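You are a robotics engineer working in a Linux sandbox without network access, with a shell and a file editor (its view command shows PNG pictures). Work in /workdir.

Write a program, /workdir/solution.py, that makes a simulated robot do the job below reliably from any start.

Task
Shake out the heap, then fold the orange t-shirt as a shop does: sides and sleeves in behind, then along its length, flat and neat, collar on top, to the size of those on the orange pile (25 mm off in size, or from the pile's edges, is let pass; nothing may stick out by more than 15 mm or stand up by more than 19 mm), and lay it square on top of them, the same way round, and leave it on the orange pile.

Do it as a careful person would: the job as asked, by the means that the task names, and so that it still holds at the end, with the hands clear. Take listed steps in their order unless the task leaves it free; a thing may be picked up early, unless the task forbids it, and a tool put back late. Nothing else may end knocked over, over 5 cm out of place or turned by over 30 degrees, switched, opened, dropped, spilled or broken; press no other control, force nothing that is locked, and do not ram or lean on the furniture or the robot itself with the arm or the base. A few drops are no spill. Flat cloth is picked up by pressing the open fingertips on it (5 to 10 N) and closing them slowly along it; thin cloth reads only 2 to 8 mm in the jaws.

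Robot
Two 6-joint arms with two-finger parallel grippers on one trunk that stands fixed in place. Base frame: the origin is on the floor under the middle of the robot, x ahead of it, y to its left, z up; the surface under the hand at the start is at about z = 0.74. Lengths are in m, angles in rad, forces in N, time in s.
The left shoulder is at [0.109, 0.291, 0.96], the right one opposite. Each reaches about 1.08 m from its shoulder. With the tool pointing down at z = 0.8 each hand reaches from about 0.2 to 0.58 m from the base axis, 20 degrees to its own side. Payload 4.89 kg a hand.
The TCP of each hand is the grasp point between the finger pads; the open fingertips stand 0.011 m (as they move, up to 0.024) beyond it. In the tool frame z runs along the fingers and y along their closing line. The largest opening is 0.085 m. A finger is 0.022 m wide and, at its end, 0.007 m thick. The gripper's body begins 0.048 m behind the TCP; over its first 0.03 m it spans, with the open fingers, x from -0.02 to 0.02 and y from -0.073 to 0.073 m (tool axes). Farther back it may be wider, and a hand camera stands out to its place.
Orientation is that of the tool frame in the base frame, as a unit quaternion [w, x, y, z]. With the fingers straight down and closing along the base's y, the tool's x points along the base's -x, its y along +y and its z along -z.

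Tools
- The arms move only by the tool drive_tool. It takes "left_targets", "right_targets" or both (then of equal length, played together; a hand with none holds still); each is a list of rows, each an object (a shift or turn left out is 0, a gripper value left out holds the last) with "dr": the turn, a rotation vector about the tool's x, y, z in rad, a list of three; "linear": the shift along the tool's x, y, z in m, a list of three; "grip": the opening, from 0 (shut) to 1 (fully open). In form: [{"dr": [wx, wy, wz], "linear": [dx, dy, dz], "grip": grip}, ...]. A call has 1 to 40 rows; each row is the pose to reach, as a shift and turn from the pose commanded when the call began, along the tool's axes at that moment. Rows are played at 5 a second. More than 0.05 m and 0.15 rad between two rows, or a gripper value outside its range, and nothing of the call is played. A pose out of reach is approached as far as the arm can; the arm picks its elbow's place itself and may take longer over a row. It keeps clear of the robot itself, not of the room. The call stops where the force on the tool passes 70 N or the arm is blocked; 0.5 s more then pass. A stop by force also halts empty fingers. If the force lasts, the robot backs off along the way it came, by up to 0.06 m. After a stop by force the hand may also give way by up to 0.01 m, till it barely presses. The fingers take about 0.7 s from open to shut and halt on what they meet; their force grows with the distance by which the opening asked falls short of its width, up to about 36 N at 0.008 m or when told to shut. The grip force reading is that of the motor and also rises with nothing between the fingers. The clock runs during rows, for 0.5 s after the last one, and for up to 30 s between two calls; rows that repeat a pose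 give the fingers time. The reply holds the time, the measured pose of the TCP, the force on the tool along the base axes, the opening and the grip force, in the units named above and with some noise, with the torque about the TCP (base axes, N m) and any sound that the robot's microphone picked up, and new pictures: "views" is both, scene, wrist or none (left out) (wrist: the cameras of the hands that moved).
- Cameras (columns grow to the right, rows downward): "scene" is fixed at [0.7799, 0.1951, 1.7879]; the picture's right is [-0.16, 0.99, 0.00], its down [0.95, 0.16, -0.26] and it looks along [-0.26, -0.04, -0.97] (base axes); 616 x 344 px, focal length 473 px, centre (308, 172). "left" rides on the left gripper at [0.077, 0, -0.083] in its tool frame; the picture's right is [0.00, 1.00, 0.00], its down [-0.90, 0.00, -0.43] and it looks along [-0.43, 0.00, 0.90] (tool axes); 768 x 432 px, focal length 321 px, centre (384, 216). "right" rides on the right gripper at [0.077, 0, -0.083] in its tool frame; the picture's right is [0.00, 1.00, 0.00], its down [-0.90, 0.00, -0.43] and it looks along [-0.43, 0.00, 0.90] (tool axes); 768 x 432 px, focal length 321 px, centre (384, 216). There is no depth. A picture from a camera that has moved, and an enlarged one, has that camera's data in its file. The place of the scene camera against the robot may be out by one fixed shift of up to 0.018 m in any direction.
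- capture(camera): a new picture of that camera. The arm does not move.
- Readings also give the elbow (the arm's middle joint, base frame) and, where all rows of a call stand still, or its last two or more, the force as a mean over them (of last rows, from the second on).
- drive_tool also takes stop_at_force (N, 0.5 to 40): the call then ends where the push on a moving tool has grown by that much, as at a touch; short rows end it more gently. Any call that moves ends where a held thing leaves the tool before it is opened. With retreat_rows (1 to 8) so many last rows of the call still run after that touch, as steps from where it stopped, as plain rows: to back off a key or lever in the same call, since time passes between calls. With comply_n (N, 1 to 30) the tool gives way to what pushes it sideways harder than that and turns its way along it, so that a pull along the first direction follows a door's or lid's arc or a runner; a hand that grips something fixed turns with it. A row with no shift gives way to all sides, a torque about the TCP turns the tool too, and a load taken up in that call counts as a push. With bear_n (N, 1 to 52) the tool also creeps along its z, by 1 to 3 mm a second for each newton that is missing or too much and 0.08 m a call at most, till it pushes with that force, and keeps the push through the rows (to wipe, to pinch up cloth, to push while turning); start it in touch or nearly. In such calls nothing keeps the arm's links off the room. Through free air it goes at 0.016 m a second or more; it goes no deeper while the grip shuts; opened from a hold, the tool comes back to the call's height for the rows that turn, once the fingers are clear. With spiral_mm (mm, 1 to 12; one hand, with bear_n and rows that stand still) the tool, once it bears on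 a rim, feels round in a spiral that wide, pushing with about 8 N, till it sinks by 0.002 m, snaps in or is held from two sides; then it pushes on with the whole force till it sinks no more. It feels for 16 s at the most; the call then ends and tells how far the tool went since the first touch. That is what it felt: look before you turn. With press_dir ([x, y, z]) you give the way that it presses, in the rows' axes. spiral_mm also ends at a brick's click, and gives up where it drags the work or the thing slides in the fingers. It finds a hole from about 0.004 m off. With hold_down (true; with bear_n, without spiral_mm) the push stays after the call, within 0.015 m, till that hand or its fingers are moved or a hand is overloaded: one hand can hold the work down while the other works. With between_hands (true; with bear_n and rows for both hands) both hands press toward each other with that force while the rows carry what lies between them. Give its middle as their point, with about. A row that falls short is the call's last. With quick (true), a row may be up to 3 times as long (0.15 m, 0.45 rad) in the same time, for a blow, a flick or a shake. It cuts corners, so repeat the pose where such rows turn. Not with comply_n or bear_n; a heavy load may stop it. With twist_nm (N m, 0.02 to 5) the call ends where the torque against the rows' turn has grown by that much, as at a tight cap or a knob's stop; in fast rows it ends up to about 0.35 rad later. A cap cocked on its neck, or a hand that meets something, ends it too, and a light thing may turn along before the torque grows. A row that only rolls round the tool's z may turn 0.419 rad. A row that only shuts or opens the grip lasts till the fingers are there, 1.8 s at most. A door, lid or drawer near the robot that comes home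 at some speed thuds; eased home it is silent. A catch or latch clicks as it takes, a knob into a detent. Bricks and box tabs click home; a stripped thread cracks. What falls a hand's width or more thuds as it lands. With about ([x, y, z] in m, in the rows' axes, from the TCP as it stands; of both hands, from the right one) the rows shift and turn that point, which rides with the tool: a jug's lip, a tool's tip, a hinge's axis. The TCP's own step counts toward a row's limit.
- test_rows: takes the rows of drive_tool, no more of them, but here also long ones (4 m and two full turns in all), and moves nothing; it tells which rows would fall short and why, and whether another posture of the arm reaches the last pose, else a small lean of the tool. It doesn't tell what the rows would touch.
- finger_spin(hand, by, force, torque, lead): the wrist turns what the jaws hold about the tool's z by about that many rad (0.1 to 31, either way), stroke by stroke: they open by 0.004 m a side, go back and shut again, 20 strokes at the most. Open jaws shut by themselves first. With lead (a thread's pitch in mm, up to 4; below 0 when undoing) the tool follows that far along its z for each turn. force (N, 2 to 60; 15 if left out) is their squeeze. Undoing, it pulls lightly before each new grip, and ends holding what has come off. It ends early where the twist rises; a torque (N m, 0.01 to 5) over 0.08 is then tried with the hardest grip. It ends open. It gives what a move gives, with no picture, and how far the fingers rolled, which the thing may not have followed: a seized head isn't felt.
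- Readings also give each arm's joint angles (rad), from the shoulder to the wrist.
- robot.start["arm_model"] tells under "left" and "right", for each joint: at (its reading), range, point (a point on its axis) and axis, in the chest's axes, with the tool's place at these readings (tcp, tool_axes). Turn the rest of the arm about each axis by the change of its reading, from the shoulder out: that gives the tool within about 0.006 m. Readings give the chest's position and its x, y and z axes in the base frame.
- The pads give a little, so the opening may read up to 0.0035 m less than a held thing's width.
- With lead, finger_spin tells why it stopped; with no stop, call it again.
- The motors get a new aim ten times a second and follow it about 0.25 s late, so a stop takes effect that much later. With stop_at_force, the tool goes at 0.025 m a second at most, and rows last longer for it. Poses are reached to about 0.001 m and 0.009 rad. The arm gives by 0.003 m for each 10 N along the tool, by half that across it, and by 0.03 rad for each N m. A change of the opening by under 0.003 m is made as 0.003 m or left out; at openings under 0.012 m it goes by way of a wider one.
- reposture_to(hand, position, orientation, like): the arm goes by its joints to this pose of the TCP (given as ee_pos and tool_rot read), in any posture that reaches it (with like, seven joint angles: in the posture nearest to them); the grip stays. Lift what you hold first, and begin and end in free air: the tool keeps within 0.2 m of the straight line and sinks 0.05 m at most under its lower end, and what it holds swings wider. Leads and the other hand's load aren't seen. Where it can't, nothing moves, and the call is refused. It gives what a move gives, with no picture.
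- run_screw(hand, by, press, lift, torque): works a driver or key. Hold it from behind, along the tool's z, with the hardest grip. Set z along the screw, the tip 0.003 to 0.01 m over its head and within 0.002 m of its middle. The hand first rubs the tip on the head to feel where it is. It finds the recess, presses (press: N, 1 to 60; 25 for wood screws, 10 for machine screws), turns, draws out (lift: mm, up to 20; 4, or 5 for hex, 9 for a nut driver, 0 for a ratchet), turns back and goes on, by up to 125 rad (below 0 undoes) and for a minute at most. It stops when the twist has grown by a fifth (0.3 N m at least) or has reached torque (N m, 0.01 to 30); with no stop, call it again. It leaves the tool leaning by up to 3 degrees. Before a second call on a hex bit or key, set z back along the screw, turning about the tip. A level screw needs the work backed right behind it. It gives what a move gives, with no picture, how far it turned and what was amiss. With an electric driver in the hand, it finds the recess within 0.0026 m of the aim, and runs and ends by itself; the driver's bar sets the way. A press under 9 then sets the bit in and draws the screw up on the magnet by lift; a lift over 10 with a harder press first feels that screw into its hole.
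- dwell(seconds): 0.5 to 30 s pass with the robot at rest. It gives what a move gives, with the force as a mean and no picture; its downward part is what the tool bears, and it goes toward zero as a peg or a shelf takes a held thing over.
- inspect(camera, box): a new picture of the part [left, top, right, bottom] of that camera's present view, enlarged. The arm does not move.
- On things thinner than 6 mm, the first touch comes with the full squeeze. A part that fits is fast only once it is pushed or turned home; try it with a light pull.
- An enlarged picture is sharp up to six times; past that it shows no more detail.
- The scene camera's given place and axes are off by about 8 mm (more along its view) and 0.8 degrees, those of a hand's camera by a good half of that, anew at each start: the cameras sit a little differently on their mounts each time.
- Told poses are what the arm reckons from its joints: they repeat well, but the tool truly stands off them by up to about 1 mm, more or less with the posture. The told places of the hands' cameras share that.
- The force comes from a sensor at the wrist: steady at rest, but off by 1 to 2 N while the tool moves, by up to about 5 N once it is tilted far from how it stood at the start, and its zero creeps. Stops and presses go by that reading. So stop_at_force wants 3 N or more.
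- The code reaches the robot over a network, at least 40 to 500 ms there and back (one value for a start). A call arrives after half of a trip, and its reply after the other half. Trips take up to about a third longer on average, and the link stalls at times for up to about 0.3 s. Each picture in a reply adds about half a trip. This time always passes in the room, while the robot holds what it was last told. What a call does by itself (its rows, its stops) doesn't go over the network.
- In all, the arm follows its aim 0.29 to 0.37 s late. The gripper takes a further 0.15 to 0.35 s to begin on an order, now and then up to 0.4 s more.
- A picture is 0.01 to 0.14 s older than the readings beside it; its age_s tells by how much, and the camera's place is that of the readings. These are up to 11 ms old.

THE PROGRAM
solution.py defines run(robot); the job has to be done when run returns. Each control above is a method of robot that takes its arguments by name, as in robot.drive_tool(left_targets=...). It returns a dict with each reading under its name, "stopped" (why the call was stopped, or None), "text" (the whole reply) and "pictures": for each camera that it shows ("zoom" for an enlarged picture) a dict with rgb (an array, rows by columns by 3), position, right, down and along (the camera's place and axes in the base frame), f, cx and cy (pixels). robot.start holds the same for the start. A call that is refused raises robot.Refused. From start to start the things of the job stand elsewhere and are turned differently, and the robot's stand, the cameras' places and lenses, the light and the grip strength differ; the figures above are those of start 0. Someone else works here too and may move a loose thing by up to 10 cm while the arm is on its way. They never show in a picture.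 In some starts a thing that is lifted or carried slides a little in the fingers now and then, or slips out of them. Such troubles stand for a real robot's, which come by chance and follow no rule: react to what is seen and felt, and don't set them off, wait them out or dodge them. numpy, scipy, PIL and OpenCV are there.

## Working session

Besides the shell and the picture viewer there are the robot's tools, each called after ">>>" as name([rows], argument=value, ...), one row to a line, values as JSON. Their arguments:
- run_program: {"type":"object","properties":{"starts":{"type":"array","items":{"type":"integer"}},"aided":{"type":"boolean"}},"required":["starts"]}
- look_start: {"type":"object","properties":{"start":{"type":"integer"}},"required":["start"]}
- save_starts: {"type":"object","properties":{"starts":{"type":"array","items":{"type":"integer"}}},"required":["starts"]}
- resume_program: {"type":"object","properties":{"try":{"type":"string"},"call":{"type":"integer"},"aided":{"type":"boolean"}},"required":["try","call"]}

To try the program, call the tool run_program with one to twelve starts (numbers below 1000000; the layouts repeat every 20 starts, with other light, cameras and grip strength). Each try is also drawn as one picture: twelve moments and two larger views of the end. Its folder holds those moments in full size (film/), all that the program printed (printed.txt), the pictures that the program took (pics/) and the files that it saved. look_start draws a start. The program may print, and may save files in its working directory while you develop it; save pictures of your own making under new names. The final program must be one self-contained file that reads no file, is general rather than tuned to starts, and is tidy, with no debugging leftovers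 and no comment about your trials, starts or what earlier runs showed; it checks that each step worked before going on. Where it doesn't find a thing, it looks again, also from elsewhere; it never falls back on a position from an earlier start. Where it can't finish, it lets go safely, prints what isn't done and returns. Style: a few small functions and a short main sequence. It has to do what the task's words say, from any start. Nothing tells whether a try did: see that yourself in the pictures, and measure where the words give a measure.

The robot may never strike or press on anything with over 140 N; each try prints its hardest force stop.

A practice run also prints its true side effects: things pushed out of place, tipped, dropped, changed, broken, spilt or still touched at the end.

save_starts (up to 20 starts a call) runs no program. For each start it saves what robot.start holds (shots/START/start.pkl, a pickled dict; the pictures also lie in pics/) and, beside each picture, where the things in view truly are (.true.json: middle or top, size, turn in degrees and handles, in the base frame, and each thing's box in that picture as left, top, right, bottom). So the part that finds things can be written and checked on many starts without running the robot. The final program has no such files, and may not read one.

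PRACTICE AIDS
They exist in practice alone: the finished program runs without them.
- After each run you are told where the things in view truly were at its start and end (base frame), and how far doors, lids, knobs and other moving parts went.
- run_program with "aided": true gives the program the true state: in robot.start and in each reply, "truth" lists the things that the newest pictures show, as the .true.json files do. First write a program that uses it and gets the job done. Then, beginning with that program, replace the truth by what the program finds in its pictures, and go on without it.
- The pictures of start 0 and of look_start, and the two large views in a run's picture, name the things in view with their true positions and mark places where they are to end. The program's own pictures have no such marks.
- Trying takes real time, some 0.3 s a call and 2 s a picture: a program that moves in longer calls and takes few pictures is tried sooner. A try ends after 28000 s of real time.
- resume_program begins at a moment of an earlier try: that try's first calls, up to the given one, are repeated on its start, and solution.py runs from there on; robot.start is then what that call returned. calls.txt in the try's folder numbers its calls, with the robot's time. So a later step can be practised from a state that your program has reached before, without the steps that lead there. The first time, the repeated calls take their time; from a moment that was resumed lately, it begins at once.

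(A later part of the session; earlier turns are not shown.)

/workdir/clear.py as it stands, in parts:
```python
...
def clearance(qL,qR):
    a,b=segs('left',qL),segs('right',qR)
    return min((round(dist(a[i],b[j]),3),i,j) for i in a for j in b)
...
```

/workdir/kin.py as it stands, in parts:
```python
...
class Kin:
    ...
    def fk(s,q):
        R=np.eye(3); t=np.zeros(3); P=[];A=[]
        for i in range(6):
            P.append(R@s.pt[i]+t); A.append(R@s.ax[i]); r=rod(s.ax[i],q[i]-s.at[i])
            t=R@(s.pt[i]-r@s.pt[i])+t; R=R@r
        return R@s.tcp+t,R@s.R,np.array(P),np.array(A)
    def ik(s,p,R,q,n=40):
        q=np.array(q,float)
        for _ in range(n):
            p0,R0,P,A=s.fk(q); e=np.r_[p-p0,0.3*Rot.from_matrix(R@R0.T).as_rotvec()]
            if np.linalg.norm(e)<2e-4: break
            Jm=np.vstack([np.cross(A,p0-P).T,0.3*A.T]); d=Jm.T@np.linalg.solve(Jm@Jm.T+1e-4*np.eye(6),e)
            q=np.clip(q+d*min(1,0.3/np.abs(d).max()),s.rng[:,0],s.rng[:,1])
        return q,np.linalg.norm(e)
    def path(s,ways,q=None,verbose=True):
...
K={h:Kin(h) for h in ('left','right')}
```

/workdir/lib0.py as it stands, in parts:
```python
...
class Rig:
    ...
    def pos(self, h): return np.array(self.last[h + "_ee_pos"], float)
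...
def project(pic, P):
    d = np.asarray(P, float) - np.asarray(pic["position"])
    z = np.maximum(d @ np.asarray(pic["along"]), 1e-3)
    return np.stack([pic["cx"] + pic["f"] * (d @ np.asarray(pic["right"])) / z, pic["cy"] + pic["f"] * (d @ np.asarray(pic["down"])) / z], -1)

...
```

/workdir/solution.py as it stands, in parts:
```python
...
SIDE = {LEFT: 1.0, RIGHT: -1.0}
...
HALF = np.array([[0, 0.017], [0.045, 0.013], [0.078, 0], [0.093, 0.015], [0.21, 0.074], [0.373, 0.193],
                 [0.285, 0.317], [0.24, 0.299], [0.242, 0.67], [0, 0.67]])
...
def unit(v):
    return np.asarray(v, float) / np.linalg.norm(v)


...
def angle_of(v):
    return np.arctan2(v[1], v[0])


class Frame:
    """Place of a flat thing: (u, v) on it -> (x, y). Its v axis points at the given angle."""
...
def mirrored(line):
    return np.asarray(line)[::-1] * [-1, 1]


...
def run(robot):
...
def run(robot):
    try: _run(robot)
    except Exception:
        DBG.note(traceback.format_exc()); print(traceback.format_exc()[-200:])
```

```bash
cd /workdir; cat > mock2.py <<'E'
import pickle, numpy as np, json, copy, inspect, cv2, os, sys
from kin import *
from clear import clearance
import solution as P
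from solution import Frame, HALF, mirrored, heading, angle_of
RES=.002; ORG=np.array([0.,-1.])
def px(p): return np.int32(np.round((np.asarray(p)-ORG)/RES))[...,::-1]
ORANGE=(185,105,55)
class Mock:
    class Refused(Exception): pass
    def __init__(s,n,lengths,classes):
        s.start=pickle.load(open(f'shots/{n}/start.pkl','rb')); T=json.load(open(f'shots/{n}/pics/000_scene.true.json'))['things']
        s.pile=Frame(T[0]['top'][:2],np.radians(T[0]['yaw']+270)); s.lengths=list(lengths); s.classes=list(classes)
        s.st={k:v for k,v in copy.deepcopy(s.start).items() if k!='pictures'}; s.q={h:np.array(s.start[h+'_joint angles'])[J] for h in K}; s.n=0; s.rel={}; s.minc=(9,)
    def shirt(s,im,F,poly,logo=True):
        cv2.fillPoly(im,[px(F(poly))],ORANGE)
        if logo:
            cv2.circle(im,tuple(map(int,px(F([0,.182])))),17,(240,235,220),4); cv2.line(im,tuple(map(int,px(F([-.085,.26])))),tuple(map(int,px(F([.085,.26])))),(240,235,220),7)
    def pics(s):
        st=[f.function for f in inspect.stack()]; pos={h:np.array(s.st[h+'_ee_pos']) for h in K}
        im=np.zeros((700,1000,3),np.uint8); im[:]=(110,70,40); im[175:575,234:845]=(205,168,105)
        top=np.zeros_like(im); box=np.array([[1,-1],[1,1],[-1,1],[-1,-1]])*[.143,.186]; cv2.fillPoly(top,[px(s.pile(box))],ORANGE)
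        full=np.vstack([HALF,mirrored(HALF)]); hang=None
        if 'hang_up' in st: 
            if 'picture' in st: hang=(max(pos.values(),key=lambda p:p[2]),s.lengths.pop(0))
        elif 'catch_lowest' in st:
            h=max(pos,key=lambda h:pos[h][2]+.1*(s.st[h+'_finger_gap']<.02)); sg=P.SIDE[h]
            cv2.fillPoly(im,[px([[.55,-.12+sg*.02],[.62,-.12+sg*.2],[.48,-.12+sg*.2]])],ORANGE)
        elif 'shake_out' in st and 'survey' in st:
            right,up=s.classes.pop(0); L,R=pos['left'][:2],s.rel['right'][:2]; away=L[0]>.7
            hem,tip=(L,R) if right else (R,L); m=(1 if right else -1)*(-1 if away else 1)
            a=np.array([-.35,.2]); b=np.array([.23,.65]); F0=Frame([0,0],0,m); ang=angle_of(hem-tip)-angle_of(F0(b-a)); F0=Frame([0,0],ang,m)
            F=Frame((hem+tip)/2-F0((a+b)/2),ang,m); s.shirt(im,F,np.vstack([HALF[:9],mirrored(HALF[:6])]),up)
        elif 'fold_near_side' in st:
            L,R=s.rel['left'][:2],s.rel['right'][:2]; m=1 if L[0]>.7 else -1; ang=angle_of(L-R)+m*.12; F=Frame(R-Frame([0,0],ang)([m*.18,.08]),ang)
            poly=full.copy(); poly[:,0]=m*np.minimum(m*poly[:,0],.18+.09*poly[:,1]); s.shirt(im,F,poly)
        elif 'fold_far_side' in st or 'fold_onto_pile' in st:
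            m=-1 if 'fold_far_side' in st else 1; L,R=s.rel['left'][:2],s.rel['right'][:2]; ang=angle_of(L-R); F=Frame(R-Frame([0,0],ang)([m*.12,.068]),ang)
            poly=full.copy(); poly[:,0]=np.clip(poly[:,0],-.138,.138 if m>0 else 1); s.shirt(im,F,poly)
        elif 'check_pile' in st:
            c=(s.rel['left']+s.rel['right'])[:2]/2; F=Frame(c-s.pile.axes[1]*.35,s.pile.angle); poly=np.clip(full,[-.14,0],[.14,.372]); s.shirt(top,F,poly)
        else: cv2.circle(im,tuple(map(int,px([.61,-.11]))),50,ORANGE,-1)
        out={}
        for h in K:
            p,R,_,_=K[h].fk(s.q[h]); c=dict(position=p+R@[.077,0,-.083],right=R[:,1],down=R@unit([-.9,0,-.43]),along=R@unit([-.43,0,.9]),f=321.,cx=384.,cy=216.)
            v,u=np.mgrid[:432,:768]+.5; d=c['along']+((u-384)/321)[...,None]*c['right']+((v-216)/321)[...,None]*c['down']
            rgb=np.full((432,768,3),130,np.uint8)
            for z,tex in ((.74,im),(.785,top)):
                t=(z-c['position'][2])/np.minimum(d[...,2],-1e-6); xy=np.float32((c['position'][:2]+t[...,None]*d[...,:2]-ORG)/RES).clip(-9,3000)
                w=cv2.remap(tex,xy[...,1],xy[...,0],cv2.INTER_NEAREST); k=w.any(-1); rgb[k]=w[k]
            if hang:
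                import geo; q=hang[0]+np.array([[0,0,-hang[1]],[.05,0,-hang[1]+.1],[.05,0,-.2],[-.05,0,-.2],[-.05,0,-hang[1]+.1]])
                if ((q-c['position'])@c['along']>.05).all(): cv2.fillPoly(rgb,[np.int32(geo.project(c,q))],ORANGE)
            out[h]=dict(c,rgb=rgb)
        return out
    def capture(s,camera): return {'pictures':s.pics()}
    def drive_tool(s,views='none',quick=False,**kw):
        s.n+=1; fn='>'.join(f.function for f in inspect.stack()[1:-2][::-1] if f.function not in('run','play','move','carry','<module>','go'))
        rows={h:kw[h+'_targets'] for h in K if h+'_targets' in kw}; n=len(next(iter(rows.values()))); assert n<=40
        base={h:K[h].fk(s.q[h])[:2] for h in rows}; last={h:(np.zeros(3),Rot.identity()) for h in rows}; worst=dict.fromkeys(rows,0); dq=dict.fromkeys(rows,0); cl=(9,)
        for i in range(n):
            for h in rows:
                r=rows[h][i]; l=np.array(r['linear']); d=Rot.from_rotvec(r['dr']); m=3 if quick else 1; p0,R0=base[h]
                assert np.linalg.norm(l-last[h][0])<=.05*m and (last[h][1].inv()*d).magnitude()<=.15*m,(fn,h,l-last[h][0],(last[h][1].inv()*d).magnitude())
                last[h]=l,d; q,e=K[h].ik(p0+R0@l,R0@d.as_matrix(),s.q[h]); worst[h]=max(worst[h],e); dq[h]=max(dq[h],np.abs(q-s.q[h]).max()); s.q[h]=q
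                if 'grip' in r:
                    assert 0<=r['grip']<=1
                    if r['grip']>.1 and s.st[h+'_finger_gap']<.01: s.rel[h]=np.array(s.st[h+'_ee_pos'])
                    s.st[h+'_finger_gap']=max(.003,.085*r['grip'])
            cl=min(cl,clearance(s.q['left'],s.q['right']))
        for h in rows:
            p,R,_,_=K[h].fk(s.q[h]); s.st[h+'_ee_pos']=np.round(p,4).tolist(); x,y,z,w=Rot.from_matrix(R).as_quat(); s.st[h+'_tool_rot']=[w,x,y,z]
            if worst[h]>.002 or dq[h]>.6: print('  call',s.n,fn,h,'short %.3f dq %.2f'%(worst[h],dq[h]),np.round(p,2),np.round(s.q[h],2))
        if cl[0]<.035: print('  call',s.n,fn,'clearance',cl)
        s.st['t']+=n*.2+.8; return dict(copy.deepcopy(s.st),pictures=s.pics() if views!='none' else {})
def go(n,lengths,classes):
    if os.path.exists('log.txt'): os.remove('log.txt')
    m=Mock(n,lengths,classes); P.run(m); print(n,'t',round(m.st['t']),'calls',m.n)
    if os.path.exists('log.txt'): print(''.join(l for l in open('log.txt') if l.startswith(('# TROUB','# final','# pile')+(('# diag','# front','# fold','# near','# strip','# bench') if '-v' in sys.argv else ()))))
if __name__=='__main__':
    go(27,[.42,.74],[(1,1)]); go(39,[.6,.72],[(0,0),(1,1)]); go(22,[.52,.6,.7],[(1,0),(1,1)]); go(35,[.42,.74],[(1,1)])
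E
python mock2.py -v 2>&1 | cut -c1-220 | head -120; rm -f chart*.png
```

```text
27 t 147 calls 60
# pile [0.584 0.344] -83.897 0.983
# bench 0.35 -0.532 {'left': array([0.195, 0.456, 5.147], dtype=float32), 'right': array([0.195, 0.456, 5.147], dtype=float32)}
# diag 1.0 142.213 1 True [0.371 0.225]
# front [ 0.712 -0.522] 89.956
# fold line -0.142 -0.143 [-0.142  0.068] [-0.143  0.625] {'right': array([ 0.57 , -0.454]), 'left': array([0.57 , 0.103])}
# front [ 0.59  -0.512] 89.996
# near edge -0.138 -0.138
# fold line 0.142 0.13 [0.142 0.068] [0.13  0.625] {'right': array([ 0.732, -0.444]), 'left': array([0.72 , 0.113])}
# pile [0.584 0.346] -84.13 1.0
# front [ 0.6   -0.518] 91.798
# strip [[-0.13800000000000004, 0.13800000000000004], [-0.13550000000000004, 0.14100000000000004], [-0.13450000000000004, 0.14200000000000004]]
# final (array([ 0.002, -0.   ]), np.float64(-359.96120444364436))


    if 'picture' in st: hang=(max(pos.values(),key=lambda p:p[2]),s.lengths.pop(0))
                                                                  ~~~~~~~~~~~~~^^^
IndexError: pop from empty list

39 t 70 calls 29
# pile [0.592 0.206] -71.873 0.977
# bench 0.35 -0.532 {'left': array([0.195, 0.456, 5.147], dtype=float32), 'right': array([0.195, 0.456, 5.147], dtype=float32)}
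# diag 1.0 217.827 -1 False [ 0.371 -0.649]

  call 25 shake_out>spread right short 0.000 dq 0.75 [ 0.56 -0.48  1.26] [-0.38  0.02  1.25  1.27  1.57 -1.95]

    if 'picture' in st: hang=(max(pos.values(),key=lambda p:p[2]),s.lengths.pop(0))
                                                                  ~~~~~~~~~~~~~^^^
IndexError: pop from empty list

22 t 86 calls 36
# pile [0.589 0.295] -82.275 1.0
# bench 0.35 -0.532 {'left': array([0.195, 0.456, 5.147], dtype=float32), 'right': array([0.195, 0.456, 5.147], dtype=float32)}
# diag 1.0 142.266 1 False [0.37  0.232]

35 t 146 calls 60
# pile [0.577 0.219] -94.895 1.0
# bench 0.35 -0.532 {'left': array([0.195, 0.456, 5.147], dtype=float32), 'right': array([0.195, 0.456, 5.147], dtype=float32)}
# diag 1.0 142.162 1 True [0.371 0.133]
# front [ 0.712 -0.572] 89.989
# fold line -0.142 -0.142 [-0.142  0.068] [-0.142  0.595] {'right': array([ 0.57 , -0.504]), 'left': array([0.57 , 0.023])}
# front [ 0.59  -0.574] 90.043
# near edge -0.138 -0.138
# fold line 0.142 0.13 [0.142 0.068] [0.13  0.585] {'right': array([ 0.732, -0.506]), 'left': array([0.72 , 0.011])}
# pile [0.577 0.22 ] -94.765 0.795
# front [ 0.599 -0.58 ] 91.511
# strip [[-0.13800000000000004, 0.13800000000000004], [-0.13800000000000004, 0.13800000000000004], [-0.13800000000000004, 0.13800000000000004]]
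# final (array([ 0.   , -0.001]), np.float64(-0.012229470063574447))
```

```bash
cd /workdir; ls; cat build.sh; wc -l p_*.py; cat p_head.py p_see.py
```

```text
body.py
build.sh
cal.py
clear.py
e1.py
e2.py
e3.py
geo.py
holds.py
kin.py
lib0.py
log.txt
mk.py
mock.py
mock2.py
montage.py
p_dbg.py
p_head.py
p_move.py
p_see.py
p_steps.py
pics
runs
see.py
shots
solution.py
st.py
start0
t1.py
t2.py
top.py
v
#!/bin/bash
cd /workdir
cat p_head.py p_see.py p_move.py p_steps.py > body.py
( cat body.py; echo "VARIANTS = $(cat variants.txt 2>/dev/null || echo {})"; cat p_dbg.py ) > solution.py
cat p_head.py p_see.py > see.py
   34 p_dbg.py
   58 p_head.py
  146 p_move.py
  113 p_see.py
  320 p_steps.py
  671 total
"""Shake out the heaped t-shirt, fold it as a shop does and lay it on the orange pile.

The shirt is hung by its lowest point until the hands have two opposite corners, spread face up
with the collar to the right, and folded under three times: near side, far side, lower half.
"""
import cv2
import numpy as np
from scipy import ndimage, optimize
from scipy.spatial.transform import Rotation

LEFT, RIGHT = HANDS = ("left", "right")
OTHER = {LEFT: RIGHT, RIGHT: LEFT}
SIDE = {LEFT: 1.0, RIGHT: -1.0}
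ARM_BASE = {LEFT: np.array([0.06, 0.42]), RIGHT: np.array([0.06, -0.42])}
TABLE = 0.74
PILE_TOP = TABLE + 0.045
WIDTH, LENGTH = 0.286, 0.372        # a folded shirt

# Half of the shirt's outline as (u, v): u across from its middle, v from the collar to the hem.
HALF = np.array([[0, 0.017], [0.045, 0.013], [0.078, 0], [0.093, 0.015], [0.21, 0.074], [0.373, 0.193],
                 [0.285, 0.317], [0.24, 0.299], [0.242, 0.67], [0, 0.67]])
SLEEVE_TIP, HEM_CORNER = HALF[5], HALF[8]
WHEEL = 0.182                       # v of the white wheel on the chest

CELL = 0.002
CORNER = np.array([0.26, -0.70])
GRID = CORNER + CELL * np.moveaxis(np.mgrid[:440, :690], 0, -1)


class Trouble(Exception):
    """A step did not work."""


def unit(v):
    return np.asarray(v, float) / np.linalg.norm(v)


def heading(angle):
    return np.array([np.cos(angle), np.sin(angle)])


def angle_of(v):
    return np.arctan2(v[1], v[0])


class Frame:
    """Place of a flat thing: (u, v) on it -> (x, y). Its v axis points at the given angle."""

    def __init__(self, origin, angle, mirror=1):
        self.origin, self.angle, self.mirror = np.asarray(origin, float), angle, mirror
        self.axes = np.array([mirror * heading(angle - np.pi / 2), heading(angle)])

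    def __call__(self, uv):
        return self.origin + np.asarray(uv) @ self.axes

    def local(self, xy):
        return (np.asarray(xy) - self.origin) @ self.axes.T


# ---------------------------------------------------------------- seeing

def colours(picture, points):
    """Redness, yellowness and log brightness at these 3-D points; NaN where they are out of sight."""
    rays = points - np.asarray(picture["position"])
    depth = np.maximum(rays @ np.asarray(picture["along"]), 1e-6)
    a, b = rays @ np.asarray(picture["right"]) / depth, rays @ np.asarray(picture["down"]) / depth
    r, g, blue = np.moveaxis(np.log(cv2.GaussianBlur(picture["rgb"].astype(np.float32), (0, 0), 0.8) + 4), -1, 0)
    columns, rows = (np.float32(picture[c] + picture["f"] * t - 0.5) for c, t in (("cx", a), ("cy", b)))
    seen = cv2.remap(np.dstack([r - g, g - blue, g]), columns, rows, cv2.INTER_LINEAR, borderValue=[np.nan] * 3)
    seen[(b > 0.10) & (np.abs(a) > 0.36 - 0.3 * b)] = np.nan        # behind the open fingers
    return seen


def level(z):
    return np.dstack([GRID, np.full(GRID.shape[:2], z)])


def table_colour(picture):
    seen = colours(picture, level(TABLE))[(GRID[..., 0] > 0.45) & (np.abs(GRID[..., 1]) < 0.45)]
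    seen = seen[np.isfinite(seen[:, 0])]
    return np.median(seen[seen[:, 2] > np.percentile(seen[:, 2], 60)], axis=0)


def orangeness(seen, table):
    """+1 on orange cloth, -1 off it, 0 where nothing is seen."""
    return np.nan_to_num(np.clip((seen[..., 0] - table[0] - 0.15) / 0.08, -1, 1))


def value_at(image, xy):
    cells = np.moveaxis((np.asarray(xy) - CORNER) / CELL, -1, 0)
    return ndimage.map_coordinates(image, cells, order=1)


def largest(mask):
    labels, count = ndimage.label(ndimage.binary_opening(mask, iterations=2))
    if not count:
        raise Trouble("no cloth is seen")
    return labels == 1 + np.argmax(np.bincount(labels.ravel())[1:])


def outline(*lines):
    """Points and outward normals along lines that run anticlockwise round a shape."""
    points, normals = [], []
    for line in lines:
        for a, b in zip(np.asarray(line, float)[:-1], np.asarray(line, float)[1:]):
            n = max(1, round(np.linalg.norm(b - a) / 0.015))
            points += [a + (b - a) * (i + 0.5) / n for i in range(n)]
            normals += [unit([b[1] - a[1], a[0] - b[0]])] * n
    return np.array(points), np.array(normals)


def mirrored(line):
    return np.asarray(line)[::-1] * [-1, 1]


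def agreement(cloth, frame, shape, margin):
    """For each outline point: 1 where cloth lies inside it and none outside."""
    points, normals = shape
    return (value_at(cloth, frame(points - margin * normals)) - value_at(cloth, frame(points + margin * normals))) / 2


def find_shape(cloth, shape, angles, mirrors=(1,)):
    """The frame in which the outline fits the cloth best, and the share of its seen points that fit."""
    coarse = ndimage.gaussian_filter(cloth, 2)[::3, ::3].astype(np.float32)
    coarse, (points, normals), found = np.pad(coarse, 60), shape, []
    for frame in (Frame([0, 0], angle, mirror) for angle in angles for mirror in mirrors):
        cells = [np.rint(frame(points + side * normals) / (3 * CELL)).astype(int) for side in (-0.012, 0.012)]
        low = np.vstack(cells).min(0)
        kernel = np.zeros(np.vstack(cells).max(0) - low + 1, np.float32)
        for where, sign in zip(cells, (1, -1)):
            np.add.at(kernel, tuple((where - low).T), sign)
        _, score, _, (column, row) = cv2.minMaxLoc(cv2.matchTemplate(coarse, kernel, cv2.TM_CCORR))
        found.append((score, CORNER + 3 * CELL * (np.array([row, column]) - low - 60), frame))
    _, origin, frame = max(found, key=lambda f: f[0])
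    smooth = ndimage.gaussian_filter(cloth, 2.5)

    def moved(step):
        trial = Frame([0, 0], frame.angle + 4 * step[2], frame.mirror)
        return Frame(origin + step[:2] + frame(points.mean(0)) - trial(points.mean(0)), trial.angle, trial.mirror)

    best = moved(optimize.minimize(lambda step: -agreement(smooth, moved(step), shape, 0.005).sum(), np.zeros(3),
                                   method="Nelder-Mead",
                                   options={"initial_simplex": np.eye(4, 3) * 0.006, "xatol": 2e-4}).x)
    seen = np.abs(value_at(cloth, best(points + 0.012 * normals))) > 0.01
    return best, np.sum(agreement(cloth, best, shape, 0.012) > 0.6) / max(seen.sum(), len(points) / 2)


def edge_shift(cloth, frame, line, reach=0.03):
    """How far outside this straight stretch of outline the cloth's edge truly runs (0 if it isn't seen)."""
    points, normals = outline(line)
    shifts = np.arange(-reach, reach, 0.001)
    scores = np.array([sum(agreement(cloth, frame, (points + s * normals, normals), m).mean() for m in (0.003, 0.008))
                       for s in shifts])
    return shifts[scores > 0.95 * scores.max()].mean() if scores.max() > 0.7 else 0.0


def find_print(cloth):
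    """The shirt's frame from the wheel and the line of text on its chest; None if they don't show."""
    white = ndimage.binary_fill_holes(cloth > 0) & (cloth < 0)
    radius = np.linalg.norm(np.mgrid[-25:26, -25:26], axis=0) * CELL
    ring = np.float32((radius > 0.028) & (radius < 0.038))
    match = cv2.filter2D(np.float32(white), -1, ring / ring.sum())
    wheel = GRID[np.unravel_index(match.argmax(), match.shape)]
    away = np.linalg.norm(GRID - wheel, axis=-1)
    text = GRID[white & (away > 0.052) & (away < 0.13)]
    if match.max() < 0.4 or len(text) < 80:
        return None
    across = np.linalg.eigh(np.cov(text.T))[1][:, 0]
    across *= np.sign(across @ (text.mean(0) - wheel))
    return Frame(wheel - WHEEL * across, angle_of(across))
```

```bash
cd /workdir; cat p_move.py
```

```text
# ---------------------------------------------------------------- moving

SLOW, BRISK, FREE = (0.045, 0.13), (0.075, 0.25), (0.12, 0.36)      # m and rad per row


def turned(vector):
    return Rotation.from_rotvec(vector).as_matrix()


def aim(direction, tilt=0.0):
    """The tool, leaning from straight down toward a direction, its camera behind, closing across it."""
    return turned([0, 0, direction]) @ turned([0, np.pi - tilt, 0])


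def inward(hand, turn=0.0, tilt=0.0):
    """The tool facing the other hand. Without a turn, the hands stand in a line along y."""
    return aim(turn - SIDE[hand] * np.pi / 2, tilt)


def outward_angle(hand, xy):
    return angle_of(np.asarray(xy)[:2] - ARM_BASE[hand])


def pose(hand, xy, z, tool):
    """A position and this orientation, leant away from the shoulder as far as the arm's reach needs."""
    place, direction = np.r_[xy[:2], z], outward_angle(hand, xy)
    for lean in np.arange(0, 1.7, 0.03):
        leant = turned(np.r_[heading(direction - np.pi / 2), 0] * lean) @ tool
        wrist = place - 0.2425 * leant[:, 2] - np.r_[ARM_BASE[hand], 0.96]
        plane = angle_of(wrist) + SIDE[hand] * np.arcsin(min(1, 0.127 / np.hypot(*wrist[:2])))
        normal = np.r_[heading(plane + np.pi / 2), 0]
        wrist -= 0.1 * unit(np.cross(leant[:, 2], normal))
        if np.linalg.norm(wrist - normal * (wrist @ normal)) < 0.8:
            break
    return place, leant


def abreast(middle, z, span, turn=0.0, tilts=(0.0, 0.0)):
    """Both hands a span apart, facing each other."""
    half = span / 2 * heading(turn + np.pi / 2)
    return {hand: pose(hand, np.asarray(middle) + SIDE[hand] * half, z, inward(hand, turn, tilt))
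            for hand, tilt in zip(HANDS, tilts)}


class Arms:
    """The two arms, driven by poses in the base frame."""

    def __init__(self, robot):
        self.robot, self.reply = robot, robot.start

    def at(self, hand):
        return np.array(self.reply[hand + "_ee_pos"])

    def tool(self, hand):
        return Rotation.from_quat(np.roll(self.reply[hand + "_tool_rot"], -1)).as_matrix()

    def holds(self, hand):
        return 0.0008 < self.reply[hand + "_finger_gap"] < 0.02

    def span(self):
        return np.linalg.norm(self.at(LEFT) - self.at(RIGHT))

    def shifted(self, hands, shift):
        return {hand: (self.at(hand) + shift, self.tool(hand)) for hand in hands}

    def picture(self, camera):
        reply = self.robot.capture(camera=camera)
        DBG.truth(reply)  #D
        return reply["pictures"][camera]

    def play(self, steps, grips=None, **options):
        """One row for each step (hand -> pose); grips is hand -> an opening, or one for each row."""
        for first in range(0, len(steps), 40):
            rows = {}
            for hand in steps[0]:
                place, tool = self.at(hand), self.tool(hand)
                rows[hand + "_targets"] = mine = []
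                for i, step in list(enumerate(steps))[first:first + 40]:
                    mine.append({"linear": (tool.T @ (step[hand][0] - place)).tolist(),
                                 "dr": Rotation.from_matrix(tool.T @ step[hand][1]).as_rotvec().tolist()})
                    if hand in (grips or {}):
                        mine[-1]["grip"] = float(np.broadcast_to(grips[hand], len(steps))[i])
            self.reply = self.robot.drive_tool(**rows, **options)
            DBG.call(self)  #D
            if self.reply["stopped"]:
                raise Trouble(self.reply["stopped"])

    def move(self, *stations, pace=SLOW, rest=0, **options):
        """Go in straight lines through the stations (hand -> pose), then rest for some rows."""
        now = self.shifted({hand for station in stations for hand in station}, 0)
        steps = []
        for station in stations:
            goal = {**now, **station}
            ways = {hand: (goal[hand][0] - place, Rotation.from_matrix(tool.T @ goal[hand][1]).as_rotvec())
                    for hand, (place, tool) in now.items()}
            count = 1 + int(max(max(np.linalg.norm(way, axis=1) / pace) for way in ways.values()))
            steps += [{hand: (place + share * ways[hand][0], tool @ turned(share * ways[hand][1]))
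                       for hand, (place, tool) in now.items()} for share in np.arange(1, count + 1) / count]
            now = goal
        self.play(steps + [now] * rest, quick=pace != SLOW, **options)

    def carry(self, *stations, hands=HANDS, **options):
        """Move with the cloth, and check that it is still held."""
        self.move(*stations, **options)
        if not all(self.holds(hand) for hand in hands):
            raise Trouble("the shirt slipped out of the fingers")


def pinch(arms, spots, opening=0.5, side=1):
    """Pinch up the cloth at the spots (hand -> xy, tool). The finger on the given side of x stays put."""
    hands = list(spots)
    for attempt in range(3):
        above = {hand: pose(hand, xy, TABLE + 0.034, tool) for hand, (xy, tool) in spots.items()}
        arms.move({hand: (place + [0, 0, 0.07], tool) for hand, (place, tool) in above.items()},
                  pace=FREE, grips=dict.fromkeys(spots, opening), rest=1)
        arms.move(above)
        shut = np.r_[np.zeros(3), np.linspace(0, 1, 7), 1, 1]
        slide = {hand: arms.tool(hand)[:, 1] * 0.04 * opening for hand in spots}
        slide = {hand: way * (np.sign(way[0] + way[1] / 9) * side or 0.3) for hand, way in slide.items()}
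        arms.play([{hand: (arms.at(hand) + share * slide[hand], arms.tool(hand)) for hand in spots} for share in shut],
                  dict.fromkeys(spots, opening * (1 - shut)), bear_n=7)
        arms.move(arms.shifted(spots, [0, 0, 0.006]), arms.shifted(spots, [0, 0, 0.015]), rest=3,
                  views="wrist",  #D
                  grips=dict.fromkeys(spots, 0))
        DBG.note("pinched")  #D
        spots = {hand: spot for hand, spot in spots.items() if not arms.holds(hand)}
        opening += 0.15
        if not spots:
            return
    raise Trouble("the cloth could not be pinched up")


def let_go(arms, hands, onward=(0, 0)):
    """Open the fingers and draw them off upward, brushing the pinched ridge over on the way."""
    onward = np.r_[onward, 0]
    style = DBG.style if onward.any() else 0  #D
    if style == 2:  #D
        opening = np.r_[np.zeros(4), np.linspace(0, 0.45, 5), 0.45, 0.45]  #D
        arms.play([arms.shifted(hands, onward * 0.04 * o) for o in opening], dict.fromkeys(hands, opening), bear_n=4)  #D
        return arms.move(arms.shifted(hands, [0, 0, 0.02]), arms.shifted(hands, [0, 0, 0.1]))  #D
    if style == 0: onward = 0 * onward  #D
    arms.move(*[arms.shifted(hands, 0)] * 4, arms.shifted(hands, 0.02 * onward + [0, 0, 0.004]),
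              arms.shifted(hands, 0.04 * onward + [0, 0, 0.02]), arms.shifted(hands, 0.04 * onward + [0, 0, 0.1]),
              grips=dict.fromkeys(hands, 0.35))
```

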